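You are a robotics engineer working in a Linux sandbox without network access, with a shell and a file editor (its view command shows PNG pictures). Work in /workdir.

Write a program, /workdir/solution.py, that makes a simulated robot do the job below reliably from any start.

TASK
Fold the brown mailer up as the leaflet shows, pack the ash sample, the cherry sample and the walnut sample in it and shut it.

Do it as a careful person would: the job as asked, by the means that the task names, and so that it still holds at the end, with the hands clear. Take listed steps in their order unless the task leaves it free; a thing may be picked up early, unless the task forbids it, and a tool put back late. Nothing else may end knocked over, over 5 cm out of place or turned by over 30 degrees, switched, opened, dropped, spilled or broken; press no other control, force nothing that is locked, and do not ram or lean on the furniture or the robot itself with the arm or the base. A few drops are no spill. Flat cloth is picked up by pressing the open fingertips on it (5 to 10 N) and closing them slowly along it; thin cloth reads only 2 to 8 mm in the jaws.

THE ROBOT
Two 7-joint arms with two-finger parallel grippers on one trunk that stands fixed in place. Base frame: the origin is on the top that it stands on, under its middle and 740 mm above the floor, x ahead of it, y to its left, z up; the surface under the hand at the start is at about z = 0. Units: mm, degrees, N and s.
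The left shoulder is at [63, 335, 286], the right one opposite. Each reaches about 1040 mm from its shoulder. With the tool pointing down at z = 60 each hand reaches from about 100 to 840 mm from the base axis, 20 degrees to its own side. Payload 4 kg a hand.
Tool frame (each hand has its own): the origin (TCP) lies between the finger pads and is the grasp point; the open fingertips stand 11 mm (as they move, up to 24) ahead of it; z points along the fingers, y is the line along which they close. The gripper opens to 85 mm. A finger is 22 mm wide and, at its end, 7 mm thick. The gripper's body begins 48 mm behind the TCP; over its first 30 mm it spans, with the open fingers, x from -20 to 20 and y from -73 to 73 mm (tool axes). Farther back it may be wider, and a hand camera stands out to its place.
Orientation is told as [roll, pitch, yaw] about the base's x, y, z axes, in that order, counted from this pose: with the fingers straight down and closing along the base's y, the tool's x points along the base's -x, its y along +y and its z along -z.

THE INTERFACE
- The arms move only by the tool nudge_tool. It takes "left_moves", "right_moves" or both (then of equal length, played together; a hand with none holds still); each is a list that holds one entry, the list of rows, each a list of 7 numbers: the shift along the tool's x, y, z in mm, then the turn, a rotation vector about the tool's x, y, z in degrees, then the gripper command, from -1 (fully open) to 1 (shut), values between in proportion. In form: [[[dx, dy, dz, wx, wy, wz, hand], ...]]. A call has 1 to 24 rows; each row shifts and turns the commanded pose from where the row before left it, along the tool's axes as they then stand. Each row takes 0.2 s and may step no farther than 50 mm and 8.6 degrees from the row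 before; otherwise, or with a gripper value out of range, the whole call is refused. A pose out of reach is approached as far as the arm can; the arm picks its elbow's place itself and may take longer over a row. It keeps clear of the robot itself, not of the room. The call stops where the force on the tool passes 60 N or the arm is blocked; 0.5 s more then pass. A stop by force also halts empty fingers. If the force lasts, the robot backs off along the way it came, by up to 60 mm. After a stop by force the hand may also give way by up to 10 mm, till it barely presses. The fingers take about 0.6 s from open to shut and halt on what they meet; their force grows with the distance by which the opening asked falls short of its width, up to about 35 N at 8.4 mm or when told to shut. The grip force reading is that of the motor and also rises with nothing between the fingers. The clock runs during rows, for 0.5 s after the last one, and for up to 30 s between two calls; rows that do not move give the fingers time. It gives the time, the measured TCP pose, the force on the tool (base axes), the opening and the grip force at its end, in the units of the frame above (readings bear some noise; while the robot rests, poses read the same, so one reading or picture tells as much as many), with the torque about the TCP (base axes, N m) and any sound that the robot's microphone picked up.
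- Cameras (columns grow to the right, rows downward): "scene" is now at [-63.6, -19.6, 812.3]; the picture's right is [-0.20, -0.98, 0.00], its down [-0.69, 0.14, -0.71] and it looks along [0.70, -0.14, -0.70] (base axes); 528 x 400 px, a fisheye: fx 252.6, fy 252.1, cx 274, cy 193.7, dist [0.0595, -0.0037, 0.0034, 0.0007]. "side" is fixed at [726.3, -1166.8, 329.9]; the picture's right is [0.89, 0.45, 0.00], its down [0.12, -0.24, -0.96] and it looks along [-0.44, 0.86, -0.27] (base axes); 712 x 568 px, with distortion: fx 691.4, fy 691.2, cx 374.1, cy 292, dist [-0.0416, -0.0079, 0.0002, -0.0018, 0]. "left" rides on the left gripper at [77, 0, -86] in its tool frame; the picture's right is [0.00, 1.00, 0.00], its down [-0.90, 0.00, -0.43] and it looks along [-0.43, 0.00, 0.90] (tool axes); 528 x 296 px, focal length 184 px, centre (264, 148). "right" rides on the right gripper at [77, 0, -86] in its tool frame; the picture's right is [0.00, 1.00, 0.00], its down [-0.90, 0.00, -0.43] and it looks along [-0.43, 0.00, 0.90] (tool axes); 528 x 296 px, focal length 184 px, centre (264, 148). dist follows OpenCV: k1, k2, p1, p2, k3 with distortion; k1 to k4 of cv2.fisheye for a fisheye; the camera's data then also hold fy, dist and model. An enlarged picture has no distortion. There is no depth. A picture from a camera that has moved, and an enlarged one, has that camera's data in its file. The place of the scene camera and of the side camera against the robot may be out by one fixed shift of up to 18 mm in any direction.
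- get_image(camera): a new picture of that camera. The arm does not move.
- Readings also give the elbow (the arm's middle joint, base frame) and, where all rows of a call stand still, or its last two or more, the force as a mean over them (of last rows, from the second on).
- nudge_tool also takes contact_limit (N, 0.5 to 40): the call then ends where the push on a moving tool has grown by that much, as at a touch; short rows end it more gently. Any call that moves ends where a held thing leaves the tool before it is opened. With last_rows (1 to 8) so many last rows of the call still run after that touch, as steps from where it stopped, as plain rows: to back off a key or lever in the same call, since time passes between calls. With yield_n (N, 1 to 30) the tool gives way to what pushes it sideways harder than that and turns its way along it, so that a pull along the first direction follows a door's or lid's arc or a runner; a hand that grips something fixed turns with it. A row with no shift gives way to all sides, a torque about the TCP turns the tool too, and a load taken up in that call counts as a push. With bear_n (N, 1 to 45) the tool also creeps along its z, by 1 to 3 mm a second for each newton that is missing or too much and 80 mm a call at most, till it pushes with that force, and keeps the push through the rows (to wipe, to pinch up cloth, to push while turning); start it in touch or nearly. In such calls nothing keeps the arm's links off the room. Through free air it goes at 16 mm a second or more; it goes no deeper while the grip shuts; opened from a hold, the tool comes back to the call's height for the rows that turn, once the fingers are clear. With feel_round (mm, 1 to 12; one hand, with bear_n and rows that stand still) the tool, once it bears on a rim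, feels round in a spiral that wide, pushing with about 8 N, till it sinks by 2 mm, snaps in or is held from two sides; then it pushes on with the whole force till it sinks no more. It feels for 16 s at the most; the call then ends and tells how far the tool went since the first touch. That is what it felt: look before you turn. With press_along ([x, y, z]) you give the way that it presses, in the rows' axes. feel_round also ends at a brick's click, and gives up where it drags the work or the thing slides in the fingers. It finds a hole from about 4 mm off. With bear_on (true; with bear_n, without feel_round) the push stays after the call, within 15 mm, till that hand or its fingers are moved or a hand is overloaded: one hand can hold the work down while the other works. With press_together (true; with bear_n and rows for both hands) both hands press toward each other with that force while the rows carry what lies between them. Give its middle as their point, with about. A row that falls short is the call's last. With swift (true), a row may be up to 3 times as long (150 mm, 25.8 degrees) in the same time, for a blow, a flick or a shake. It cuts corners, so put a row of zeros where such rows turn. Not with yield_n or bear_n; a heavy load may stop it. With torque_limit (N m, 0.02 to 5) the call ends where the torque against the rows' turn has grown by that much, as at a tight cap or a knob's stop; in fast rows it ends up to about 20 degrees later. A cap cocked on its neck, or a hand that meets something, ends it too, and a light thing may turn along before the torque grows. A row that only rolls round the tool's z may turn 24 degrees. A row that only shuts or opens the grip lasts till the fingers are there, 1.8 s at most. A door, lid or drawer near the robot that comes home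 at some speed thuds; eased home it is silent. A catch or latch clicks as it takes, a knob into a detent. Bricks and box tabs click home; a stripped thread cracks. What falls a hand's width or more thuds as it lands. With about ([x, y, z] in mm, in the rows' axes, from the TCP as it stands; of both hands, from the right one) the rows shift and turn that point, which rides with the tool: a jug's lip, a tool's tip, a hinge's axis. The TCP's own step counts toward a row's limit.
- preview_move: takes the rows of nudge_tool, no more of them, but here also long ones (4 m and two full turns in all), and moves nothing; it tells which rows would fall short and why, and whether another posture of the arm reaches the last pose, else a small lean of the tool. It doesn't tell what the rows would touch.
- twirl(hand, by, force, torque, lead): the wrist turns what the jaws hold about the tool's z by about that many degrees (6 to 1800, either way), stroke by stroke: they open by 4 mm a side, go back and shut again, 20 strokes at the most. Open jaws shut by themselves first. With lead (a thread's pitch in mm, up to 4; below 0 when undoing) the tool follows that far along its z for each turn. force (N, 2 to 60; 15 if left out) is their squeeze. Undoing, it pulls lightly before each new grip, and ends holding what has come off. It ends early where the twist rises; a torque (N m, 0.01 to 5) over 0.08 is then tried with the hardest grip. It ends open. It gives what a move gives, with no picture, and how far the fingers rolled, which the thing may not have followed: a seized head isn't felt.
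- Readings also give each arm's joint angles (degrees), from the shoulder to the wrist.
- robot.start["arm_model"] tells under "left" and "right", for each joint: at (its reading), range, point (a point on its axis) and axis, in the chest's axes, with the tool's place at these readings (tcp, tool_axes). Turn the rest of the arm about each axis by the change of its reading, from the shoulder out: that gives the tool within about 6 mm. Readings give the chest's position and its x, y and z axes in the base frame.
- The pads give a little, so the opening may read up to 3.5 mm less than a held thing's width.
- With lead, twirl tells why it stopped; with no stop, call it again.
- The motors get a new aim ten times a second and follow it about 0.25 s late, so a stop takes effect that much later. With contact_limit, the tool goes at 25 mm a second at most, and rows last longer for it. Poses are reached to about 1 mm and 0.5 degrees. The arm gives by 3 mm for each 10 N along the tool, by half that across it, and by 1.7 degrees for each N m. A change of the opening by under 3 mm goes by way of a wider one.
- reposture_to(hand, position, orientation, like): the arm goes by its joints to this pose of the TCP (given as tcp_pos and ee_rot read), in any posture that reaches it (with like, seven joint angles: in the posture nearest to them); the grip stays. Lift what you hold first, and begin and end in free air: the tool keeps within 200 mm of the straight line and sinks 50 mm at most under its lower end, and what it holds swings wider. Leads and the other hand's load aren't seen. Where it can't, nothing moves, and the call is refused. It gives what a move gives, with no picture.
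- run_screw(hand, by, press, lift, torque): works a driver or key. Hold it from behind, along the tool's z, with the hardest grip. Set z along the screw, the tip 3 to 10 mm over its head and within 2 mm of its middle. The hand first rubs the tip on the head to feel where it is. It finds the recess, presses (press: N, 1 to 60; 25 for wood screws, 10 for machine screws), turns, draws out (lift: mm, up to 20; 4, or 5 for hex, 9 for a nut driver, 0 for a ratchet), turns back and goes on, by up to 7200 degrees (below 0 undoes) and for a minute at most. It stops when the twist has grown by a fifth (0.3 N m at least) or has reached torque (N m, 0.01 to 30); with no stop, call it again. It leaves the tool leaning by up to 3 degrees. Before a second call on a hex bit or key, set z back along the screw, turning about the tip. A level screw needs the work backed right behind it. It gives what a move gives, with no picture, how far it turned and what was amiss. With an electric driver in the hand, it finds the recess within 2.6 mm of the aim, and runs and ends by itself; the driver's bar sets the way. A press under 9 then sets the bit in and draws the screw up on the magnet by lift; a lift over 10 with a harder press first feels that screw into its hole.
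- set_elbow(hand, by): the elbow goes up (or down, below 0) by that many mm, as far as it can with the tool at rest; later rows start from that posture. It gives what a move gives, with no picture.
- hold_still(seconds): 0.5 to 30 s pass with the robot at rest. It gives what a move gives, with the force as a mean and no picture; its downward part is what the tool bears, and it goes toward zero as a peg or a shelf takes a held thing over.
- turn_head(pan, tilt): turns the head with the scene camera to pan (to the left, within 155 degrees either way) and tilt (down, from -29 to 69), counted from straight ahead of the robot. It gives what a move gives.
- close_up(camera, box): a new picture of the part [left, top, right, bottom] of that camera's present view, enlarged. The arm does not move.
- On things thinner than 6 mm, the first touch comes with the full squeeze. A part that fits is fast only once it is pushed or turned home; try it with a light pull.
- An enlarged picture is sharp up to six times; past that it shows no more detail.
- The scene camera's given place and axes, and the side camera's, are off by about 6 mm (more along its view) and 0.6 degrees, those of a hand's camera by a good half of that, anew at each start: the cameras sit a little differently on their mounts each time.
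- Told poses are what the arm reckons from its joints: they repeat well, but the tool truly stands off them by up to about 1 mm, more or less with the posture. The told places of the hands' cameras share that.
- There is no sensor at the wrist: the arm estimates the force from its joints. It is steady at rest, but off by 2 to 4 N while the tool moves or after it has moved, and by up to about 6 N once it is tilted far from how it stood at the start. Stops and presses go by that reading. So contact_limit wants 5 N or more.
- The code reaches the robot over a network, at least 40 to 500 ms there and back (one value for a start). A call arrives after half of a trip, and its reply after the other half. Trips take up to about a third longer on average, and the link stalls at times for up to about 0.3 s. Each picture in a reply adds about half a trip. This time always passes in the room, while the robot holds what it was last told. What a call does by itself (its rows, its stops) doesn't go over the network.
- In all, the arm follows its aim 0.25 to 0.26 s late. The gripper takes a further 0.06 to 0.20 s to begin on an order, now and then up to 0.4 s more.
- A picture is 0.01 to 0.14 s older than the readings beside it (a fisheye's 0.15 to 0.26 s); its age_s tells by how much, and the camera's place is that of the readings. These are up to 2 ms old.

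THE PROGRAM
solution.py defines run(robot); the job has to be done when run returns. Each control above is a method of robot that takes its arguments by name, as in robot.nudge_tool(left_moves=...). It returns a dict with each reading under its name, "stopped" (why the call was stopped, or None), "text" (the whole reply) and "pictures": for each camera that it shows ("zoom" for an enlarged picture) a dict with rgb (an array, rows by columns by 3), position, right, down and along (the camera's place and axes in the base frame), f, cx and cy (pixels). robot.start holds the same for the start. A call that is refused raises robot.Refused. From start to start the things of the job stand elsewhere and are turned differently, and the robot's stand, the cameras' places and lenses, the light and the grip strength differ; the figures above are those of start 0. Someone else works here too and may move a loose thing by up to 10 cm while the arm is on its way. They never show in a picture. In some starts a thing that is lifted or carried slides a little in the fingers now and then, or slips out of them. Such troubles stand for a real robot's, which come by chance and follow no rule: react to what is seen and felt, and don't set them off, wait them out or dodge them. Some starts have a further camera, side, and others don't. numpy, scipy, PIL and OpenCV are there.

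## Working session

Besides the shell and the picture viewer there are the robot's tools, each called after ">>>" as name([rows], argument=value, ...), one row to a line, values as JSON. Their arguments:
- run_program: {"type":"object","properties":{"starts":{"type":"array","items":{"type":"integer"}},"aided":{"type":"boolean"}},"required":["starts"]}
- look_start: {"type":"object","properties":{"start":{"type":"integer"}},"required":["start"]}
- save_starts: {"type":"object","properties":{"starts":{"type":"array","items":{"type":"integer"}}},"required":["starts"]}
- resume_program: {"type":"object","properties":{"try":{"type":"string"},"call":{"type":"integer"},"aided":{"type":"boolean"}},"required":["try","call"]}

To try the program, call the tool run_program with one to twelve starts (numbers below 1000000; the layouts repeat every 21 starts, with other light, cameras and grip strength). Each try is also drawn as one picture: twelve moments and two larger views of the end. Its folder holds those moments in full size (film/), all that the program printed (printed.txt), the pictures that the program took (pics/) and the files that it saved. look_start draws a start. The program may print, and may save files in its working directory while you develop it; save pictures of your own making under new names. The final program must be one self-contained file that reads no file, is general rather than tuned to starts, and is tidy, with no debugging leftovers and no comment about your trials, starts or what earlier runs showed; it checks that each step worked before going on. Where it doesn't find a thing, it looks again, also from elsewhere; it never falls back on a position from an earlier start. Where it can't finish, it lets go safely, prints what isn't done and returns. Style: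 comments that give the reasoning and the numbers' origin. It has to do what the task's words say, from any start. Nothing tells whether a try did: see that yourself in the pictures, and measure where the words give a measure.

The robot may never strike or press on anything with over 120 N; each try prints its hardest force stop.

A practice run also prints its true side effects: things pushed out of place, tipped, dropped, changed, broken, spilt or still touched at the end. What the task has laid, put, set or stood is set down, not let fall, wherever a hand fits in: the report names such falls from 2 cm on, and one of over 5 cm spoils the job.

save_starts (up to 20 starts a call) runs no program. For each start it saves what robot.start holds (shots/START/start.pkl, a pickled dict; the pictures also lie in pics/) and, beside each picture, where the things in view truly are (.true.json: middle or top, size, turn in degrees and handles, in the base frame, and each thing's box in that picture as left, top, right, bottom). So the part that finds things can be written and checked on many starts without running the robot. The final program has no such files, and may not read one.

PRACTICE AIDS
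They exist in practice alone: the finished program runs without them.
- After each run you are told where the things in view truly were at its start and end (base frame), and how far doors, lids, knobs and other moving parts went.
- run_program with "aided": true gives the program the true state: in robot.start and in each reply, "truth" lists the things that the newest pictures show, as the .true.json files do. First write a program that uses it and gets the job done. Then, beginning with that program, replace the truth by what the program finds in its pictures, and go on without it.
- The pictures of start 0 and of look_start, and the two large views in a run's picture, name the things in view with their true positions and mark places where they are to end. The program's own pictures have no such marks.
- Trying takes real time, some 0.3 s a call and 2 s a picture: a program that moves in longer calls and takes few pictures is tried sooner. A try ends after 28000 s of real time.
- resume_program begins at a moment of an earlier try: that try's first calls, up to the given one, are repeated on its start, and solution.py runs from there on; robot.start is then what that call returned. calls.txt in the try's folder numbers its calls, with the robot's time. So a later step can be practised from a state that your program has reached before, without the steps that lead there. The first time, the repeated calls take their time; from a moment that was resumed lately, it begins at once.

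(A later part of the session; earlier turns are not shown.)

```bash
cd /workdir && for s in 4 5 6; do echo "=== $s"; grep -v "^    locate" runs/058_start$s/log.txt | tail -42 | cut -c1-260; done
```

```text
=== 4
   SOUND heard: click, click
bear z-8 s1 g18 #159 t278 r -100.5 -10.1 33.7 F 0.2 6.5 41.6 w9.2
opened g0 #160 t279 r -100.9 -10.0 33.1 F -0.1 4.8 39.7 w15.5
bear z-11 s-0 g0 #161 t280 r -101.1 -10.0 32.8 F -0.4 5.6 44.5 w15.5
seated g0 #162 t287 r -101.4 -10.3 32.7 F -0.9 5.1 43.7 w15.5
eased g0 #163 t290 r -98.9 6.0 56.4 F -1.1 -0.4 0.1 w15.5
shift #170 t294 q0.95/296 at 30 444 150.5  | err 0.4 -0.6 -0.5 
shift #174 t298 q0.93/270 at 19 541 118.8  | err 0.8 0.9 -0.2 
close_sides #179 t301 q0.94/405 at 19 541 118.9  | err 0.2 0.2 -0.1 
close_side #187 t314 q0.87/229 at 19 541 119.1  | err 0.5 1.1 0.1 
short 1.0 #191 t325 l 75.9 23.7 37.8 F -0.7 -0.7 -2.0 w0.0
close_side #196 t337 q0.93/200 at 19 541 119.1 +baea=90 bac=84 | err 1.0 0.4 0.1 bac:85 +baea:91
short -1.5 #201 t351 l 78.6 -29.2 38.0 F 0.2 1.4 -1.1 w0.0
close_side #206 t364 q0.81/220 at 19 542 119.0 +frea=90 fro=84 | err 1.0 0.8 -0.0 fro:85 +frea:90
edge give 7.8 shift -2.2 #210 t371 l 219.7 -0.1 22.3 F 12.7 0.7 5.9 w53.3
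lifted give 4.1 #211 t376 l 173.7 -0.7 87.6 F 3.6 1.7 6.5 w51.1
roll #217 t393 l 97.7 0.3 77.1 F 0.1 1.8 1.2 w46.6
roll #218 t395 l 97.0 -0.6 67.9 F -1.4 1.0 1.1 w29.2
close_side #221 t395 q0.95/165 at 20 545 119.1 +ou=90 +to=10 +in=127 | err -0.1 -0.4 -0.9 +ou:89 +to:8 +in:133
pinch g22 #223 t404 l 99.7 -11.2 39.9 F 1.0 1.7 9.0 w9.2
   STOP #224 nudge_tool stopped in row 11 (right hand): the force on the tool passed its limit at 60 N (the readings are from after the stop); the commanded pose is now the measured one 
Traceback (most recent call last):
  File "solution.py", line 1742, in do
    stage(rig, eyes)
    ~~~~~^^^^^^^^^^^
  File "solution.py", line 1652, in close_sides
    close_side(rig, eyes, "left", 1)
    ~~~~~~~~~~^^^^^^^^^^^^^^^^^^^^^^
  File "solution.py", line 1633, in close_side
    lock_side(rig, hand, B, side)
    ~~~~~~~~~^^^^^^^^^^^^^^^^^^^^
  File "solution.py", line 700, in lock_side
    rig.move({hand: [astride(4, 88, 102), astride(3, 76), astride(2, 71, 99)]}, step=2, rest=2)
    ~~~~~~~~^^^^^^^^^^^^^^^^^^^^^^^^^^^^^^^^^^^^^^^^^^^^^^^^^^^^^^^^^^^^^^^^^^^^^^^^^^^^^^^^^^^
  File "solution.py", line 213, in move
    raise Trouble("the %s hand stopped short: %s" % (" and ".join(ways), reply["stopped"] or "out of reach"))
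<run_path>.Trouble: the left hand stopped short: stopped in row 11 (right hand): the force on the tool passed its limit at 60 N (the readings are from after the stop); the commanded pose is now the measured one

Stopped: the left hand stopped short: stopped in row 11 (right hand): the force on the tool passed its limit at 60 N (the readings are from after the stop); the commanded pose is now the measured one. Not done: closing the sides; packing the samples; bending t
   STOP #226 nudge_tool None 2.4, 8.0, 29.6, 19.2, 84.6, -107.0] left_elbow: [144.9, -62.1, 412.0] left hand out of reach, approached as far as the arm can: row 4 (row 4: the arm would meet the other arm; short by 14.0 mm and 0.0
While letting go: the left hand stopped short: out of reach
table {'leaflet': np.float64(231.99999999999997), 'end': np.float64(948.0)} fixes {'scene': [12.4, -0.7, -3.4, -0.6, -0.2, 0.3], 'left': [2.9, -1.4, -5.0, 0.1, -0.2, -0.0], 'right': [1.0, 0.2, -2.4, 0.2, 0.2, 0.0]}
=== 5
   SOUND heard: click, click
bear z-9 s-1 g31 #187 t401 r -99.8 -10.8 34.0 F 3.7 4.5 38.7 w9.2
opened g0 #188 t403 r -100.0 -10.5 33.1 F 1.4 2.7 42.9 w16.5
bear z-10 s-3 g0 #189 t404 r -100.0 -10.5 33.0 F 0.2 2.6 43.1 w16.5
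bear z-11 s-4 g0 #190 t406 r -99.8 -10.4 32.8 F -0.6 3.6 47.8 w16.5
seated g0 #191 t413 r -99.8 -10.6 32.7 F -0.7 3.2 47.3 w16.5
eased g0 #192 t416 r -98.9 6.0 55.9 F 0.2 -0.2 2.3 w15.5
shift #199 t423 q0.88/277 at 28 448 151.5  | err -0.9 -0.7 0.5 -to:90 -in:90
shift #203 t429 q0.78/232 at 19 541 118.6  | err -1.3 -0.8 -0.4 -to:90 -in:90
close_sides #208 t434 q0.78/338 at 19 541 118.6  | err -1.5 -0.8 -0.4 -in:90
close_side #216 t451 q0.83/222 at 18 541 118.3  | err -1.2 1.7 -0.7 -in:90
short 1.2 #220 t466 l 76.4 23.7 37.2 F 0.3 -2.2 1.4 w0.0
close_side #225 t479 q0.82/179 at 18 542 118.2 +baea=90 bac=84 | err -1.8 1.0 -0.8 bac:85 +baea:92
short -0.5 #230 t497 l 79.6 -28.9 38.5 F 1.4 1.3 0.6 w0.0
close_side #235 t510 q0.91/260 at 19 542 118.6 +frea=90 fro=84 | err -1.3 1.2 -0.4 fro:85 +frea:91
edge give 8.3 shift 0.0 #238 t520 l 222.4 -0.6 23.0 F 12.7 -1.6 6.0 w52.5
lifted give 3.9 #239 t524 l 175.3 -0.9 87.6 F 3.4 -0.3 5.1 w50.5
roll #245 t544 l 98.0 -0.6 78.2 F 1.6 -2.3 3.0 w45.9
roll #246 t546 l 97.2 -0.7 69.0 F -0.7 -0.9 2.8 w28.4
close_side #249 t546 q0.92/145 at 21 544 119.2 +ou=90 +to=10 +in=127 | err -1.3 -1.3 0.2 +ou:89 +to:9 +in:130
   STOP #250 nudge_tool stopped in row 15 (right hand): the force on the tool passed its limit at 60 N (the readings are from after the stop); the commanded pose is now the measured one 
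Traceback (most recent call last):
  File "solution.py", line 1742, in do
    stage(rig, eyes)
    ~~~~~^^^^^^^^^^^
  File "solution.py", line 1652, in close_sides
    close_side(rig, eyes, "left", 1)
    ~~~~~~~~~~^^^^^^^^^^^^^^^^^^^^^^
  File "solution.py", line 1633, in close_side
    lock_side(rig, hand, B, side)
    ~~~~~~~~~^^^^^^^^^^^^^^^^^^^^
  File "solution.py", line 695, in lock_side
    rig.move({hand: [astride(42, 68.5, lean=6, v=-3), astride(36, 63.5), astride(16, 62.5)]}, step=6, swing=4)
    ~~~~~~~~^^^^^^^^^^^^^^^^^^^^^^^^^^^^^^^^^^^^^^^^^^^^^^^^^^^^^^^^^^^^^^^^^^^^^^^^^^^^^^^^^^^^^^^^^^^^^^^^^^
  File "solution.py", line 213, in move
    raise Trouble("the %s hand stopped short: %s" % (" and ".join(ways), reply["stopped"] or "out of reach"))
<run_path>.Trouble: the left hand stopped short: stopped in row 15 (right hand): the force on the tool passed its limit at 60 N (the readings are from after the stop); the commanded pose is now the measured one

Stopped: the left hand stopped short: stopped in row 15 (right hand): the force on the tool passed its limit at 60 N (the readings are from after the stop); the commanded pose is now the measured one. Not done: closing the sides; packing the samples; bending t
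   STOP #252 nudge_tool None 4.2, 5.2, 24.6, 21.8, 88.9, -106.1] left_elbow: [155.0, -64.1, 399.9] left hand out of reach, approached as far as the arm can: row 3 (row 3: the arm would meet the other arm; short by 10.0 mm and 0.0
While letting go: the left hand stopped short: out of reach
table {'leaflet': np.float64(236.00000000000003), 'end': np.float64(952.0)} fixes {'scene': [7.4, -9.2, -18.3, -0.2, -0.4, -0.2], 'left': [3.4, -0.5, 2.2, 0.1, -0.2, 0.2], 'right': [0.3, 3.1, -0.8, 0.4, -0.2, 0.1]}
=== 6
survey #9 t21 q0.95/416 at -73 480 -79.7  | err -1.9 0.5 0.3 
survey #14 t26 q0.95/411 at -74 481 -79.7  | err -0.4 -0.2 0.3 
survey #19 t31 q0.94/317 at -74 481 -79.9  | err -0.4 0.1 0.1 
   sample ash #26 -193 787 10 off 4 err 1.2
   sample cherry #31 -53 782 97 off 4 err 0.5
   sample walnut #36 69 828 85 off 2 err 1.0
   sample cherry #38 -53 782 97 off 0 err 0.3
   sample cherry #40 -54 783 97 off 1 err 0.9
gripped #43 t58 r 235.8 189.2 26.9 F -0.4 0.9 -0.3 w48.0
   STOP #46 nudge_tool stopped in row 3 (right hand): the force on the tool changed by as much as was asked; the commanded pose now lies on the row's line, as far along as the tool got 
down #46 t65 r 247.1 178.1 32.2 F -0.7 0.3 1.2 w48.0
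   sample cherry #49 -70 786 45 off 0 err 0.7
bring_into_place #55 t78 q0.95/409 at -74 481 -79.9  | err -0.5 -0.2 0.1 
steer #63 t95 q0.95/287 at -7 441 170.2  | err -0.2 0.4 0.2 
steer #70 t106 q0.94/231 at 28 441 149.8  | err -0.9 -0.3 -0.2 
steer #76 t114 q0.91/404 at 28 441 150.0  | err -0.4 -0.2 -0.0 
edge give 8.9 shift 0.0 #83 t130 l -71.3 -105.7 23.9 F 1.1 -11.1 5.0 w51.7
lifted give 6.3 #84 t135 l -71.7 -53.4 91.3 F 0.7 -4.9 9.5 w50.8
short 5.0 #87 t142 l 54.2 -30.2 60.3 F 1.8 -6.7 4.8 w0.0
short 1.2 #88 t143 l 54.0 -27.5 57.6 F 2.9 -7.9 7.6 w0.0
raise_walls #95 t158 q0.94/302 at 26 441 150.5 fro=86 +frea=-8 -frea=-8 | err -0.1 0.4 0.5 fro:85 +frea:-8 -frea:-8
edge give 6.6 shift 0.0 #101 t175 r -56.5 288.3 23.4 F 0.7 12.4 0.3 w52.4
   STOP #102 nudge_tool stopped in row 9 (left hand): the force on the tool passed its limit at 60 N (the readings are from after the stop); the commanded pose is now the measured one 
^^^^^^
  File "solution.py", line 1591, in fold
    look(rig, eyes, step(eyes.B), result)
                    ~~~~^^^^^^^^
  File "solution.py", line 1620, in <lambda>
    fold(rig, eyes, lambda B: back_wall(rig, B), {"back": 83, "lid": -39, "tuck": 24, ("back ear", 1): -26, ("back ear", -1): -26}, 68)
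                              ~~~~~~~~~^^^^^^^^
  File "solution.py", line 583, in back_wall
    at, top = pry(rig, hand, Crease(B(-55, 250.4, 1.5), V), 61, -U, 70, squeeze=7)
              ~~~^^^^^^^^^^^^^^^^^^^^^^^^^^^^^^^^^^^^^^^^^^^^^^^^^^^^^^^^^^^^^^^^^
  File "solution.py", line 518, in pry
    rig.move({hand: [at(shift + radius(a) * cos(a), radius(a) * sin(a)) for a in np.arange(0, angle + 1, 5)]}, rest=5)
    ~~~~~~~~^^^^^^^^^^^^^^^^^^^^^^^^^^^^^^^^^^^^^^^^^^^^^^^^^^^^^^^^^^^^^^^^^^^^^^^^^^^^^^^^^^^^^^^^^^^^^^^^^^^^^^^^^^
  File "solution.py", line 213, in move
    raise Trouble("the %s hand stopped short: %s" % (" and ".join(ways), reply["stopped"] or "out of reach"))
<run_path>.Trouble: the right hand stopped short: stopped in row 9 (left hand): the force on the tool passed its limit at 60 N (the readings are from after the stop); the commanded pose is now the measured one

Stopped: the right hand stopped short: stopped in row 9 (left hand): the force on the tool passed its limit at 60 N (the readings are from after the stop); the commanded pose is now the measured one. Not done: raising the front and back walls; closing the side
table {'leaflet': np.float64(236.00000000000003), 'end': np.float64(952.0)} fixes {'scene': [-15.0, -0.6, -10.4, -0.4, 0.3, -0.3], 'left': [0.7, -0.8, 2.5, -0.3, -0.1, 0.2], 'right': [1.2, 2.7, -3.8, 0.1, 0.0, 0.2]}
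```

```bash
cd /workdir && cat dry.py dev/coll.py dev/replay.py; ls runs/058_start4 | head -20
```

```text
"""kinematic dry run of solution.py: python3 dry.py start [station]"""
import os; os.environ["DRY"]="1"
import sys,os,pickle,copy,runpy,tempfile,numpy as np
from scipy.spatial.transform import Rotation as Rot
sys.path.insert(0,'/workdir/dev'); from util import truth
G=runpy.run_path('/workdir/solution.py')
import coll; coll.load(G); C=os.environ.get('C')
class Refused(Exception): pass
class Mock:
    Refused=Refused
    def __init__(s,n,station):
        s.start=pickle.load(open(f'/workdir/shots/{n}/start.pkl','rb')); s.tr=truth(n)
        if station: s.tr['brown mailer'].update(centre=list(G['STATION'].c),yaw=G['STATION'].yaw)
        s.start['truth']=list(s.tr.values()); s.r={k:v for k,v in s.start.items() if k not in('pictures','truth')}
        s.r.update(stopped=None,text='')
        s.P={h:[np.array(s.r[h+'_tcp_pos'],float),G['FINGERS_DOWN'].copy()] for h in('left','right')}; s.bad=set(); s.n=0; s.flip={}; s.q={}
    def setbox(s,F): s.tr['brown mailer'].update(centre=list(F.c),yaw=F.yaw)
    ang={}; skip=(); near={}
    def expect(s,skip,a):
        s.skip=skip; s.ang.update(a.pop('angles',{})); s.ang.update(a)
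    worst={}; k=0
    low=[]
    def collide(s,hands):
        if os.environ.get('LOW') and s.n>=int(os.environ['LOW']):
            for h in hands:
                P=np.vstack(list(coll.world(*s.P[h],s.r[h+'_gripper_width']).values())); s.low.append(P[P[:,2]<26][::5])
            t=s.tr['brown mailer']; ang=dict(s.ang)
            for name,(M,tt) in G['folded'](G['Frame'](t['centre'],t['yaw']),ang).items():
                P=tt+G['PANELS'][name][3]@M.T; s.low.append(P[P[:,2]<26])
        if os.environ.get('R'):
            s.k+=1
            if s.k%3 or s.n<int(os.environ['R']): return
            poses={h:(*s.P[h],s.r[h+'_gripper_width']) for h in s.P}; o=coll.robot_clear(poses)
            for h in hands:
                P=np.vstack(list(coll.world(*poses[h]).values())); P=P[P[:,2]<270]
                if len(P): o[h,'leaflet']=((222+.58*P[:,2]-P@G['BACK'])*.87).min()
                if h in s.q: o[h,'joint']=G['spare'](s.q[h])+20; o[h,'wall']=380-coll.fk(h,s.q[h])[2][1]@G['BACK']-30
            for k,v in o.items():
                if v<s.worst.get(k,(40,))[0]: s.worst[k]=(v,s.n+1)
        if not C or not int(C.split('-')[0])<=s.n+1<=int(C.split('-')[1]): return
        t=s.tr['brown mailer']; F=G['Frame'](t['centre'],t['yaw']); poses={h:(*s.P[h],s.r[h+'_gripper_width']) for h in s.P}
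        o={k:v for k,v in coll.robot_clear(poses).items() if v<25}
        for h in hands: o.update({(h[0],*k):v for k,v in coll.clear(*poses[h],F,s.ang,s.skip,7).items() if not(k[0] in('tip','finger') and k[1] in('base',))})
        for k,v in o.items(): s.near[k]=min(v,s.near.get(k,99))
    def reply(s,**k):
        if s.near:
            import traceback; fr=[f for f in traceback.extract_stack() if f.filename.endswith('solution.py') and f.name not in('call','move','to','by','run','grip')]
            print('#%d'%(s.n+1),'/'.join(f.name for f in fr[1:]),'; '.join(' '.join(str(x).replace("'",'') for x in k)+' %.0f'%v for k,v in s.near.items())); s.near={}
        s.n+=1
        if os.environ.get('Q') and int(os.environ['Q'].split('-')[0])<=s.n<=int(os.environ['Q'].split('-')[1]):
            for h in s.q:
                E=coll.fk(h,s.q[h])[2][1]; a=G['arm_points'](h,*s.P[h])
                print('#%d'%s.n,h[0],s.q[h].round().astype(int),'sw',a and min(range(-120,121,2),key=lambda a:np.linalg.norm(G['arm_points'](h,*s.P[h],a)[1]-E)),end='   ')
            print()
        for h,(p,R) in s.P.items():
            s.r[h+'_tcp_pos']=list(p); s.r[h+'_ee_rot']=list(Rot.from_matrix(R@G['FINGERS_DOWN']).as_euler('xyz',degrees=True))
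            if h in s.q: s.r[h+'_joint angles']=list(s.q[h]); s.r[h+'_elbow']=list(coll.fk(h,s.q[h])[2][1])
        return dict(s.r,**k)
    def chk(s,h,like=None):
        p,R=s.P[h]
        if like is not None: s.q[h]=np.array(like,float)
        if h not in s.q: s.q[h]=np.array(s.start[h+'_joint angles'],float)
        q,err=coll.ik(h,s.q[h],p,R); s.q[h]=q; m=G['spare'](q); coll.Q[h]=q
        E=coll.fk(h,q)[2][1]; e=E@G['BACK']; s.emax=max(getattr(s,'emax',0),e)
        if (m<2 or err>1 or e>335) and (s.n,h) not in s.bad and not os.environ.get('R'): s.bad.add((s.n,h)); print('DRY call',s.n+1,h,'margin',round(m),'err',round(err),'elbow s',round(e),p.round(),q.round(),'wrist dist',round(np.linalg.norm(p-309.5*R[:,2]-G['SHOULDER'][h])))
    def nudge_tool(s,left_moves=None,right_moves=None,contact_limit=None,**k):
        stop=None
        ms={h:m[0] for h,m in(('left',left_moves),('right',right_moves)) if m}; n=len(next(iter(ms.values()))); assert 1<=n<=24
        for i in range(n):
            for h,m in ms.items():
                r=np.array(m[i]); assert np.linalg.norm(r[:3])<=50.01 and (np.linalg.norm(r[3:6])<=8.61 or abs(r[5])<=24 and np.linalg.norm(r[:5])<1e-6) and abs(r[6])<=1,r
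                p,R=s.P[h]; s.r[h+'_gripper_width']=(1-r[6])*42.5
                for f in((.33,.67,1) if C and np.linalg.norm(r[:3])>12 else (1,)):
                    s.P[h]=[p+f*R@r[:3],R@Rot.from_rotvec(f*np.radians(r[3:6])).as_matrix()]; s.collide([h])
                s.chk(h)
        s.r['clock']+=.2*n+.7
        return s.reply(stopped=stop,text='click' if any(abs(r[6]-(1-7/42.5))<1e-6 for m in ms.values() for r in m) else '')
    def reposture_to(s,hand,position,orientation,like=None):
        s.P[hand]=[np.array(position),Rot.from_euler('xyz',orientation,degrees=True).as_matrix()@G['FINGERS_DOWN']]; s.chk(hand,like); s.r['clock']+=5; return s.reply()
    def get_image(s,camera): return s.reply(pictures={camera:copy.deepcopy(s.start['pictures'][camera])},truth=list(s.tr.values()))
    def close_up(s,camera,box): return s.reply(pictures={'zoom':copy.deepcopy(s.start['pictures'][camera])},truth=list(s.tr.values()))
    def hold_still(s,seconds): return s.reply()
    def set_elbow(s,hand,by):
        p,R=s.P[hand]; E=coll.fk(hand,s.q[hand])[2][1]; sw=min(range(-120,121,2),key=lambda a:np.linalg.norm(G['arm_points'](hand,p,R,a)[1]-E)); z=E[2]+by
        while abs(sw)>1 and by>0 and G['arm_points'](hand,p,R,sw)[1][2]<z:
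            sw-=2*np.sign(sw); q=min((G['joints'](hand,p,R,sw,f) for f in(0,1)),key=lambda q:abs(q-s.q[hand]).max())
            if G['spare'](q)<0 or abs(q-s.q[hand]).max()>60: break
            s.q[hand]=q
        return s.reply()
    def turn_head(s,pan,tilt): return s.reply()
os.chdir(tempfile.mkdtemp()); m=Mock(int(sys.argv[1]),len(sys.argv)>2); G['run'](m)
if os.path.exists('log.txt'):
    t=open('log.txt').read(); print(t if os.environ.get('V') else t[t.index('Traceback'):] if 'Traceback' in t else t[-600:] if 'File "' in t else 'ok')
print('calls',m.n,'clock',round(m.r['clock']),'elbow s max',round(getattr(m,'emax',0)))
if m.worst: print('WORST (joint+20, wall-30)','; '.join('%s %.0f #%d'%(' '.join(k),*v) for k,v in m.worst.items()))

if m.low:
    P=np.vstack(m.low); S,T=P@G['BACK'],P@G['ALONG']
    print([(a,round(T[(S>=a)&(S<a+30)].max())) for a in range(-270,240,30) if ((S>=a)&(S<a+30)).any()])
"""dev only: point cloud of the hand, clearances. load(G) binds the solution's globals."""
import numpy as np, functools
G={}
def load(g): G.update(g)
def bar(a,b,r,hx,g=3.):
    a,b=np.array(a,float),np.array(b,float); L=np.linalg.norm(b-a); d=(b-a)/L; n=np.array([-d[1],d[0]])
    ts=np.linspace(0,L,int(L/g)+2); ring=[a+t*d+s*r*n for t in ts for s in(-1,1)]+[c+r*np.array([np.cos(k),np.sin(k)]) for c in(a,b) for k in np.arange(0,6.28,.5)]
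    return np.array([(x,*p) for p in ring for x in np.linspace(-hx,hx,int(2*hx/6)+2)]+[(x,*(a+t*d)) for t in ts for x in(-hx,hx)])
def box(lo,hi,g=5.):
    ax=[np.linspace(l,h,int((h-l)/g)+2) for l,h in zip(lo,hi)]; P=np.stack(np.meshgrid(*ax,indexing='ij'),-1).reshape(-1,3)
    return P[((P==np.array(lo))|(P==np.array(hi))).any(1)]
def cyl(r,z0,z1,g=7.): return np.array([(r*np.cos(a),r*np.sin(a),z) for a in np.arange(0,6.28,g/r) for z in np.linspace(z0,z1,int((z1-z0)/g)+2)])
@functools.lru_cache(200)
def cloud(w):
    """tool frame; {part: points}"""
    y=w/2; tip=float(G['ahead'](w)); th=.8*(1-w/85)
    drv=(30.6+31.5*np.cos(th)+3.76*np.sin(th),-83.5+31.5*np.sin(th)-3.76*np.cos(th))
    t=np.vstack([box((-9.5,y,tip-3),(9.5,y+6.2,tip),2.5),box((-11,y,tip-7),(11,y+6.7,tip-2),2.5)])
    f=np.vstack([box((-11,y,tip-37.5),(11,y+6.7,tip-7),3),box((-8,y+6,tip-40),(8,y+12.6,tip-7),3)])
    l=np.vstack([bar((y+7,tip-44.5),(y+25.7,tip-51),6,13.5),bar((y+25.7,tip-51),drv,6,13.5),bar((13.2,-77.5),(y+7,tip-44.5),5.5,19.5),bar((30.6,-83.5),drv,6,13.5)])
    m=lambda P:np.vstack([P,P*[1,-1,1]])
    body=np.vstack([box((-30,-38,-95),(30,38,-68),6),cyl(40,-145,-80),cyl(46,-310,-145,12),box((-55,-20,-136),(-38,20,-101))])
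    cam=np.vstack([box((40,-18,-108),(92,18,-72)),box((40,-46,-185),(72,46,-150),7)])
    return {'tip':m(t),'finger':m(f),'link':m(l),'body':body,'cam':cam}
def poly_dist(P,poly):
    A=poly[:,:2]; Bb=np.roll(A,-1,0); Q=P[:,None,:2]; e=Bb-A
    k=np.clip(((Q-A)*e).sum(-1)/(e*e).sum(-1),0,1); d=np.linalg.norm(Q-A-k[...,None]*e,axis=-1).min(1)
    cr=e[:,0]*(Q-A)[...,1]-e[:,1]*(Q-A)[...,0]
    ang=np.arctan2((Q-A)[...,1],(Q-A)[...,0]); ins=abs(((np.roll(ang,-1,1)-ang+np.pi)%(2*np.pi)-np.pi).sum(1))>3
    d=np.where(ins,0,d); return np.hypot(d,np.maximum(abs(P[:,2]-1.5)-1.5,0))
def world(p,R,w): return {k:p+P@R.T for k,P in cloud(int(round(w))).items()}
def clear(p,R,w,frame,angles,skip=(),upto=12):
    out={}; W=world(p,R,w)
    for name,(M,t) in G['folded'](frame,angles).items():
        if name in skip: continue
        poly=G['PANELS'][name][3]; lo,hi=poly.min(0)-upto,poly.max(0)+upto
        for part,P in W.items():
            Q=(P-t)@M; Q=Q[((Q>lo)&(Q<hi)).all(1)]
            if len(Q):
                d=poly_dist(Q,poly).min()
                if d<upto: out[part,name]=d
    for part,P in W.items():
        if part not in('tip','finger') and P[:,2].min()<upto+8: out[part,'table']=P[:,2].min()
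        s,t=P@G['BACK'],P@G['ALONG']; d=((222+.58*P[:,2]-s)*.87)[(P[:,2]<270)&(t>140)&(t<765)]
        if len(d) and d.min()<upto+10: out[part,'leaflet']=d.min()
    return out
def seg(P,A,B): return G['off_segment'](P,A,B)
def robot_clear(poses):
    """poses {hand:(p,R,w)} -> clearances between the robot's own parts"""
    from scipy.spatial import cKDTree
    out={}; W={h:np.vstack(list(world(*poses[h]).values()))[::3] for h in poses}; L={}
    for h,(p,R,w) in poses.items():
        a=fk(h,Q[h])[2] if h in Q else G['arm_points'](h,p,R)
        if a is None: continue
        S,E,Wr=a; L[h]=[(S*[1,1,0],S+[0,0,40]),(S,E),(E,Wr)]
        link=np.vstack([np.linspace(S,E,15),np.linspace(E,Wr,15)])
        out[h,'mast']=min(seg(W[h],np.array([-25,0,0.]),np.array([-45,0,800.])).min()-60,seg(link,np.array([-25,0,0.]),np.array([-45,0,800.])).min()-110)
    out['hand','hand']=cKDTree(W['left']).query(W['right'])[0].min()
    for h,o in(('left','right'),('right','left')):
        if o in L: out[h,'arm '+o]=min(seg(W[h],*l).min() for l in L[o])-50
        if h in L: out[h,'own column']=seg(W[h],*L[h][0]).min()-50
    return out
def draw(path,frame,angles,poses,views=((0,),(1,),(2,)),scale=1.1):
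    import cv2
    ims=[]
    for ax in((0,1),(0,2),(1,2)):
        im=np.full((480,560,3),255,np.uint8); f=lambda P:np.stack([(280 if scale<1.5 else 450)+scale*frame.local(P)[:,ax[0]],(240 if ax==(0,1) else 440)-scale*frame.local(P)[:,ax[1]]],1).astype(np.int32)
        for i,(p,R,w) in enumerate(poses):
            for P in world(p,R,w).values():
                for q in f(P): cv2.circle(im,tuple(int(x) for x in q),0,[(200,0,0),(0,140,0),(160,0,160),(0,0,0)][i%4],-1)
        for name,(M,t) in G['folded'](frame,angles).items(): cv2.polylines(im,[f(t+G['PANELS'][name][3]@M.T)],True,(0,90,220),1)
        ims.append(im)
    cv2.imwrite(path,np.hstack(ims))

Q={}
def fk(h,q):
    a=np.radians(q*G['SENSE'][h]); M=np.eye(3); P=G['SHOULDER'][h].copy(); pts=[P]; ax=[]
    Rz=lambda t:np.array([[np.cos(t),-np.sin(t),0],[np.sin(t),np.cos(t),0],[0,0,1]]); Ry=lambda t:np.array([[np.cos(t),0,np.sin(t)],[0,1,0],[-np.sin(t),0,np.cos(t)]])
    for k,L in enumerate((G['UPPER_ARM'],G['FOREARM'],G['WRIST_TO_TCP'])):
        ax.append((P,M[:,2])); M=M@Rz(a[2*k]); ax.append((P,M[:,1])); M=M@Ry(a[2*k+1]); P=P+L*M[:,2]; pts.append(P)
    ax.append((P,M[:,2])); M=M@Rz(a[6]); R=M@np.diag([-1.,-1,1])
    J=np.array([[*np.cross(w,P-o),*w] for o,w in ax]).T*G['SENSE'][h]
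    return P,R,pts[:3],J
def ik(h,q,p,R):
    from scipy.spatial.transform import Rotation as Rot
    q=q.copy(); W=np.array([1e-3]*3+[.3]*3)
    for it in range(40):
        P,M,_,J=fk(h,q); e=np.r_[p-P,Rot.from_matrix(R@M.T).as_rotvec()]*W
        if np.linalg.norm(e)<2e-4: break
        J=J*W[:,None]; free=np.ones(7)
        for _ in range(2):
            Jf=J*free; d=np.degrees(Jf.T@np.linalg.solve(Jf@Jf.T+1e-5*np.eye(6),e)); d*=min(1,2.5/(abs(d).max()+1e-9))
            hit=(q+d<G['RANGE'][:,0])|(q+d>G['RANGE'][:,1])
            if not hit.any(): break
            free[hit]=0
        q=np.clip(q+d,*G['RANGE'].T)
    return q,np.linalg.norm(e)*1e3
import pickle,glob,os,cv2
exec(open('/workdir/dev/pre.py').read())
class FR:
    pose=Rig.pose; width=Rig.width
class Rep(Eyes):
    def __init__(s):
        s.B,s.angles,s.samples,s.table=None,{},{},Table()
        s.fixes={c:np.zeros(6) for c in CAMERAS}; s.known=np.diag(np.repeat([12,.7,3.5,.4,3.5,.4],3)**-2.)
    def load(s,f):
        s.d=pickle.load(open(f,'rb')); s.truth=s.d['truth']; s.vs=[]
        for p in s.d['pics']:
            r=FR(); r.now=p['now']; s.rig=r; pic=dict(p['pic'],rgb=cv2.imdecode(np.frombuffer(p['png'],np.uint8),1))
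            v=View(pic,p['camera'],s.mount(p['camera'])[1],robot_spheres(r),s.fixes,s.table); v.rgb=pic['rgb']; s.vs.append(v)
    def view(s,camera,points=None,margin=0):
        c=[v for v in s.vs if v.camera==camera and v.usable]
        return c[-1:] if points is not None else c[:1]
    def true(s):
        t=s.truth['brown mailer']; return Frame(t['centre'],t['yaw'])
NAMES={'front':'front wall','back':'back wall','lid':'lid','tuck':'tuck flap'}
for sd,n in((1,'right'),(-1,'left')):
    for a,b in(('front ear','front ear'),('back ear','back ear'),('wing','lid wing'),('outer','outer wall'),('top','wall top'),('inner','inner wall')): NAMES[a,sd]=n+' '+b
def tang(truth): return {k:truth['brown mailer '+n]['now'] for k,n in NAMES.items() if 'brown mailer '+n in truth}
def draw(e,slabs,tag=''):
    out=[]
    for v in e.vs:
        im=v.rgb.copy(); im[v.seen<.5]//=2
        m=silhouette(slabs,v.pixels,v.size); cv2.drawContours(im,cv2.findContours(m,cv2.RETR_LIST,cv2.CHAIN_APPROX_NONE)[0],-1,(0,255,0),1)
        k=300/im.shape[0]; im=cv2.resize(im,None,fx=k,fy=k,interpolation=cv2.INTER_AREA); cv2.putText(im,tag+' '+v.camera,(3,14),0,.5,(255,255,0),1); out.append(im)
    return np.hstack(out)
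def sheet(rows,f='/workdir/pics/sheet.png'):
    W=max(r.shape[1] for r in rows); cv2.imwrite(f,np.vstack([np.pad(r,((0,0),(0,W-r.shape[1]),(0,0))) for r in rows])[...,::-1])
calls.txt
film
film.png
log.txt
pics
printed.txt
solution.py
v001_blank.pkl
v002_blank.pkl
v003_blank.pkl
v004_sample_ash.pkl
v005_sample_cherry.pkl
v006_sample_walnut.pkl
v007_sample_walnut.pkl
v008_sample_walnut.pkl
v009_sample_walnut.pkl
v010_blank.pkl
v011_blank.pkl
v012_blank.pkl
v013_mailer.pkl
```

```bash
cd /workdir && ls runs/058_start4/film runs/058_start6/film; tail -8 runs/058_start4/calls.txt | cut -c1-400; tail -8 runs/058_start6/calls.txt | cut -c1-600; for s in 0 2 3; do echo "=== $s"; grep -v "^    locate" runs/058_start$s/log.txt | grep -v "^bear\|^short\|^edge\|^lifted\|^roll" | cut -c1-150 | head -150 > /tmp/l$s.txt; done; cat /tmp/l0.txt
```

```text
runs/058_start4/film:
00_0s.png
01_24s.png
02_40s.png
03_64s.png
04_85s.png
05_110s.png
06_140s.png
07_170s.png
08_226s.png
09_280s.png
10_334s.png
11_414s.png

runs/058_start6/film:
00_0s.png
01_10s.png
02_31s.png
03_42s.png
04_55s.png
05_77s.png
06_91s.png
07_110s.png
08_123s.png
09_142s.png
10_173s.png
11_188s.png
222 400.2 s nudge_tool
223 404.2 s nudge_tool
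224 406.8 s nudge_tool
225 407.8 s nudge_tool
226 409.2 s nudge_tool
227 410.2 s nudge_tool
228 411.8 s nudge_tool
229 413.8 s nudge_tool
101 174.6 s nudge_tool
102 177.2 s nudge_tool
103 178.7 s nudge_tool
104 180.6 s nudge_tool
105 182.8 s nudge_tool
106 184.3 s nudge_tool
107 186.2 s nudge_tool
108 188.3 s nudge_tool
=== 0
=== 2
=== 3
survey #9 t22 q0.94/370 at -114 452 -20.8  | err -1.4 3.5 0.2 
survey #14 t28 q0.95/404 at -116 455 -20.8  | err 1.0 0.4 0.2 
survey #19 t33 q0.95/331 at -116 455 -20.8  | err 0.6 0.2 0.2 
   sample ash #26 130 812 148 off 3 err 0.7
   sample cherry #31 -176 768 150 off 4 err 0.3
   sample walnut #36 -49 846 9 off 4 err 0.1
   sample cherry #38 -177 768 151 off 1 err 1.0
   sample cherry #40 None 
   sample cherry #42 -175 865 152 off 97 err 0.8
   sample cherry #44 -175 865 153 off 1 err 1.3
   sample cherry #46 -175 865 153 off 0 err 1.5
gripped #49 t66 r 349.7 -222.2 27.2 F 0.9 0.7 0.7 w48.0
down #52 t73 r 257.5 -185.9 27.1 F -1.3 0.6 5.9 w48.0
   sample cherry #55 -180 766 45 off 0 err 1.0
   sample ash #57 130 812 148 off 0 err 1.0
   sample ash #59 130 812 148 off 0 err 0.8
gripped #62 t89 r 426.7 77.7 26.5 F 1.1 0.7 1.2 w48.0
down #65 t95 r 430.2 76.4 26.4 F -1.5 -0.1 5.3 w48.0
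   sample ash #68 131 816 45 off 1 err 1.4
bring_into_place #74 t108 q0.93/376 at -116 455 -20.7  | err 0.7 -0.1 0.3 
steer #81 t122 q0.89/325 at -118 395 -91.7  | err 0.4 -0.1 0.3 
blank #92 t138 q0.92/276 at -15 404 -178.5  | err 0.4 0.4 0.5 
steer #92 t138 q0.92/276 at -15 404 -178.5  | err 0.4 0.4 0.5 
steer #99 t149 q0.93/276 at -5 408 173.3  | err -0.2 0.4 0.3 
steer #106 t160 q0.86/261 at 28 441 150.4  | err -0.2 1.0 0.4 
steer #112 t169 q0.94/427 at 28 441 150.4  | err -0.1 0.7 0.4 
raise_walls #131 t214 q0.94/315 at 27 441 151.0 fro=86 +frea=-8 -frea=-7 | err -0.3 0.6 0.0 fro:85 +frea:-8 -frea:-8
raise_walls #152 t271 q0.92/346 at 31 443 150.9 bac=83 lid=-40 tuc=27 +baea=-25 -baea=-23 | err 0.3 -0.4 -0.1 bac:83 lid:-38 tuc:24 -baea:-24
close_side #161 t282 q0.91/272 at 30 444 150.9  | err 0.2 -0.6 -0.1 
close_side #170 t310 q0.95/234 at 29 445 150.8 -baea=90 bac=78 | err 0.2 0.3 -0.2 bac:78 -baea:90
close_side #181 t341 q0.94/255 at 29 446 150.8 -frea=90 fro=79 | err -0.2 0.2 -0.2 fro:79 -frea:91
   STOP #191 nudge_tool stopped in row 6 (right hand): the held thing left the tool; the commanded pose is now the measured one 
close_side #195 t374 q0.93/226 at 29 447 150.9 -ou=90 -to=10 -in=127 | err -0.1 -0.4 -0.1 -ou:90 -to:9 -in:127
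pinch g34 #197 t386 r -101.2 -11.0 39.7 F 0.9 0.5 20.4 w9.2
set g0 #200 t394 r -96.2 -10.0 34.6 F -10.7 1.7 30.2 w28.8
air g34 #201 t397 r -101.3 -10.5 36.5 F -5.7 2.7 6.2 w9.7
   SOUND heard: click, click
opened g0 #206 t406 r -102.0 -10.4 33.2 F -0.4 0.8 38.3 w16.5
seated g0 #208 t414 r -101.8 -10.5 32.8 F -1.1 3.0 44.5 w16.5
eased g0 #209 t417 r -98.6 5.6 56.2 F -2.3 -2.2 -0.8 w14.7
shift #216 t423 q0.95/293 at 26 444 151.2  | err 0.3 0.0 0.2 
shift #220 t428 q0.85/251 at 18 542 118.8  | err 0.0 0.0 -0.2 
close_sides #225 t433 q0.83/343 at 19 541 118.9  | err 0.2 -0.1 -0.1 
close_side #233 t449 q0.89/222 at 18 542 118.7  | err 0.2 1.3 -0.3 
close_side #242 t475 q0.89/202 at 18 542 118.8 +baea=90 bac=84 | err -0.3 0.7 -0.2 bac:85 +baea:91
close_side #252 t506 q0.92/256 at 19 543 118.9 +frea=90 fro=84 | err -0.2 1.2 -0.1 fro:85 +frea:91
close_side #266 t540 q0.95/156 at 20 545 119.2 +ou=90 +to=10 +in=127 | err -0.1 -0.1 0.2 +ou:88 +to:9 +in:130
pinch g30 #268 t551 l 100.3 -10.9 41.6 F 1.4 0.7 12.8 w9.2
set g6 #274 t564 l 87.3 -9.6 35.6 F 16.0 -0.2 31.0 w29.7
air g35 #275 t568 l 97.3 -11.8 37.3 F -5.0 0.9 0.6 w9.2
   SOUND heard: click, click
air g35 #281 t582 l 97.5 -12.1 36.2 F -5.9 -0.4 0.2 w9.2
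opened g0 #287 t593 l 95.3 -11.1 33.1 F 8.3 -1.4 35.6 w16.5
seated g0 #289 t601 l 94.6 -10.7 32.6 F 7.3 -1.7 40.5 w16.5
eased g0 #290 t605 l 98.4 4.8 56.2 F 1.5 -0.5 -0.9 w15.2
shift #297 t612 q0.95/197 at 19 547 119.3  | err -1.1 0.7 0.3 +to:91 +in:90
shift #301 t618 q0.92/218 at 45 480 119.0  | err -0.5 0.3 0.0 +to:90 +in:90
close_sides #307 t624 q0.91/371 at 45 480 119.0  | err -0.9 -0.3 -0.0 +in:90
   sample ash #310 131 816 45 off 0 err 1.3
   sample ash #312 132 816 45 off 1 err 0.8
gripped #315 t639 r -299.4 -175.9 26.9 F -0.8 -0.5 1.0 w48.0
pack #321 t646 q0.95/334 at 46 480 119.1  | err -0.4 -0.7 0.1 +in:90
   STOP #323 nudge_tool stopped in row 11 (right hand): the force on the tool changed by as much as was asked; the commanded pose now lies on the row'
down #323 t655 r 25.4 5.1 29.5 F -0.1 -1.2 2.2 w48.0
pack #330 t664 q0.94/340 at 46 480 119.1  | err -0.5 -0.7 0.1 +in:90
   contents {'ash': [54.0, 11.0, 90]} [[55.0, 7.0, 11.0]]
   sample cherry #334 -179 766 45 off 1 err 0.3
   sample cherry #336 -179 766 45 off 0 err 0.2
gripped #339 t680 r -337.9 138.0 25.6 F 0.4 -0.1 0.9 w48.0
pack #345 t687 q0.96/330 at 45 480 119.1  | err -0.6 -0.4 0.1 +in:90
down #347 t696 r -27.1 4.4 28.2 F 1.7 -2.3 4.5 w48.0
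pack #354 t707 q0.95/337 at 46 480 119.1  | err -0.4 -0.6 0.1 +in:90
   contents {'ash': [54.0, 10.0, 90], 'cherry': [-57.0, 5.0, 90]} [[55.0, 7.0, 11.0], [-57.0, 5.0, 11.0]]
   sample walnut #358 -51 846 9 off 1 err 1.2
   sample walnut #360 -53 844 9 off 3 err 3.8
gripped #363 t722 r -379.2 -4.3 29.1 F -0.0 -0.4 1.2 w48.0
pack #369 t728 q0.94/325 at 45 480 119.1  | err -0.5 -0.4 0.1 +in:90
   STOP #371 nudge_tool stopped in row 11 (right hand): the force on the tool changed by as much as was asked; the commanded pose now lies on the row'
down #371 t737 r -0.4 5.6 34.6 F -0.1 0.3 3.5 w48.0
pack #376 t741 q0.95/341 at 46 480 119.1  | err -0.4 -0.7 0.1 +in:90
   contents {'ash': [60.0, 10.0, 90], 'cherry': [-62.0, 5.0, 90], 'walnut': [-6.0, 4.0, 98]} [[61.0, 6.0, 11.0], [-63.0, 5.0, 11.0], [0.0, 2.0, 11.0]]
   contents {'ash': [60.0, 10.0, 90], 'cherry': [-63.0, 5.0, 90], 'walnut': [-0.0, 4.0, 90]} [[61.0, 6.0, 11.0], [-63.0, 5.0, 11.0], [0.0, 2.0, 11.0]]
shift #383 t751 q0.92/468 at 46 480 119.1  | err -0.4 -0.6 0.1 +in:90
wall #385 t757 l 99.4 -35.7 68.0 F 1.1 -1.5 0.4 w9.7
shift #388 t757 q0.92/343 at 45 481 118.8  | err -0.7 -0.8 -0.2 
shift #392 t761 q0.97/337 at 22 557 119.1  | err -0.3 -0.3 0.1 
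bend_wing #395 t761 q0.97/332 at 22 557 119.1  | err -0.5 -0.4 0.1 
pinched #397 t770 r -133.9 131.5 135.9 F -0.9 -2.2 1.2 w2.9
twisted #398 t774 r -84.9 102.2 164.9 F 0.3 -2.0 0.1 w2.9
twisted #399 t777 r -111.6 105.5 161.5 F -1.3 -0.1 1.4 w2.9
bend_wing #404 t780 q0.95/362 at 21 556 119.0 -wi=52 lid=-38 | err -0.2 -0.3 -0.0 lid:-38 -wi:52
under #405 t787 l 100.8 -36.0 69.0 F -1.0 -0.9 1.2 w9.7 | r -115.8 126.5 114.0 F -0.1 -1.7 0.6 w52.8
up #406 t789 l 100.8 -36.0 68.4 F -0.6 -2.1 1.8 w9.7 | r -116.5 68.7 148.0 F -1.3 0.4 0.2 w53.2
free #410 t808 l 100.8 -36.0 68.9 F 0.5 -1.1 -1.9 w9.7 | r -204.2 109.8 150.1 F -0.5 -1.3 0.1 w53.2
bend_wing #413 t808 q0.92/388 at 22 556 119.2 -wi=91 lid=-6 | err 0.0 -0.6 0.2 lid:-9 -wi:90
shift #420 t821 q0.90/421 at 21 556 119.2  | err 0.1 -0.2 0.2 
wall #422 t827 r -99.7 -35.2 66.7 F 0.4 -1.4 0.7 w9.7
shift #425 t827 q0.89/311 at 22 554 119.3  | err 0.4 -0.3 0.3 
shift #429 t834 q0.91/278 at -34 535 42.1  | err 1.0 0.1 0.1 
bend_wing #433 t839 q0.89/376 at -33 535 42.5  | err 1.8 0.2 0.5 
pinched #435 t846 l 132.8 87.3 161.0 F 0.2 -1.5 -0.4 w2.9
twisted #436 t851 l 83.4 84.2 170.9 F -1.5 -2.5 0.2 w3.3
twisted #437 t854 l 110.8 88.2 168.2 F -2.1 -0.9 1.4 w2.9
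bend_wing #442 t857 q0.91/342 at -35 534 42.0 +wi=54 lid=-17 | err 0.4 0.2 0.0 lid:-18 +wi:52
under #443 t864 l 115.6 108.6 134.8 F -0.7 -0.3 0.6 w52.8 | r -101.2 -36.0 66.8 F 1.1 -0.2 0.3 w9.7
up #444 t866 l 115.6 68.4 149.3 F -1.0 0.4 1.1 w53.2 | r -101.2 -36.2 66.7 F 0.7 -1.0 1.9 w9.7
free #449 t889 l 203.6 110.6 211.1 F -0.4 -0.3 1.7 w52.8 | r -101.0 -35.5 67.3 F -0.0 -0.6 0.0 w9.7
bend_wing #452 t889 q0.94/342 at -28 543 47.1 +wi=90 lid=-7 | err 1.0 -0.2 0.1 lid:-8 +wi:90
shift #455 t889 q0.95/354 at -28 542 47.1  | err 1.0 -0.1 0.1 
shift #459 t897 q0.88/341 at 30 620 89.4  | err 1.8 -0.1 -0.6 
shut #466 t911 q0.90/524 at 29 621 90.1  | err 0.6 0.2 0.1 
anchor #469 t919 l 112.1 -19.6 90.5 F 7.7 5.9 20.1 w0.0
shut #472 t919 q0.87/436 at 27 626 90.1  | err 0.8 0.4 0.1 
pinched #474 t925 r -15.2 80.7 240.1 F -0.5 -1.5 0.1 w3.3
twisted #475 t928 r -15.0 134.4 171.4 F -0.1 -2.8 4.5 w2.9
twisted #476 t931 r -15.2 115.0 218.3 F -1.9 -1.0 0.2 w3.3
shut #481 t934 q0.88/391 at 26 627 89.6 tuc=53 lid=-20 | err 0.2 0.2 -0.4 lid:-21 tuc:53
behind #482 t938 r -15.8 178.3 216.2 F 0.5 -0.9 0.8 w85.1
forward #483 t942 r -15.3 6.3 183.6 F 0.3 -1.3 2.1 w85.1
curled #484 t946 r -14.9 -15.1 125.2 F -0.5 -1.8 2.6 w67.5
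entering #485 t948 r -15.1 -20.5 115.5 F -0.2 -2.9 3.8 w66.9
entered #486 t950 r -15.1 -26.8 101.2 F -0.7 -3.2 2.1 w68.4
in #487 t952 r -15.1 -26.5 98.5 F -0.1 -0.7 4.3 w66.4
pressed #488 t954 r -15.3 -36.0 83.0 F 0.9 0.8 2.6 w85.1
shut #491 t968 r -15.5 -35.7 210.9 F 0.2 -0.7 0.7 w85.1
shut #494 t968 q0.96/381 at 26 628 89.5 lid=96 tuc=84 | err 0.1 -0.8 -0.5 lid:96 tuc:83
shut #500 t979 q0.92/438 at 28 627 89.4  | err -0.1 -0.9 0.4 
The mailer is folded, packed and shut.
table {'leaflet': np.float64(223.99999999999997), 'end': np.float64(952.0)} fixes {'scene': [-7.4, 12.7, -4.2, 0.1, 0.1, 0.4], 'left': [3.3, 3.7, 3.8,
```

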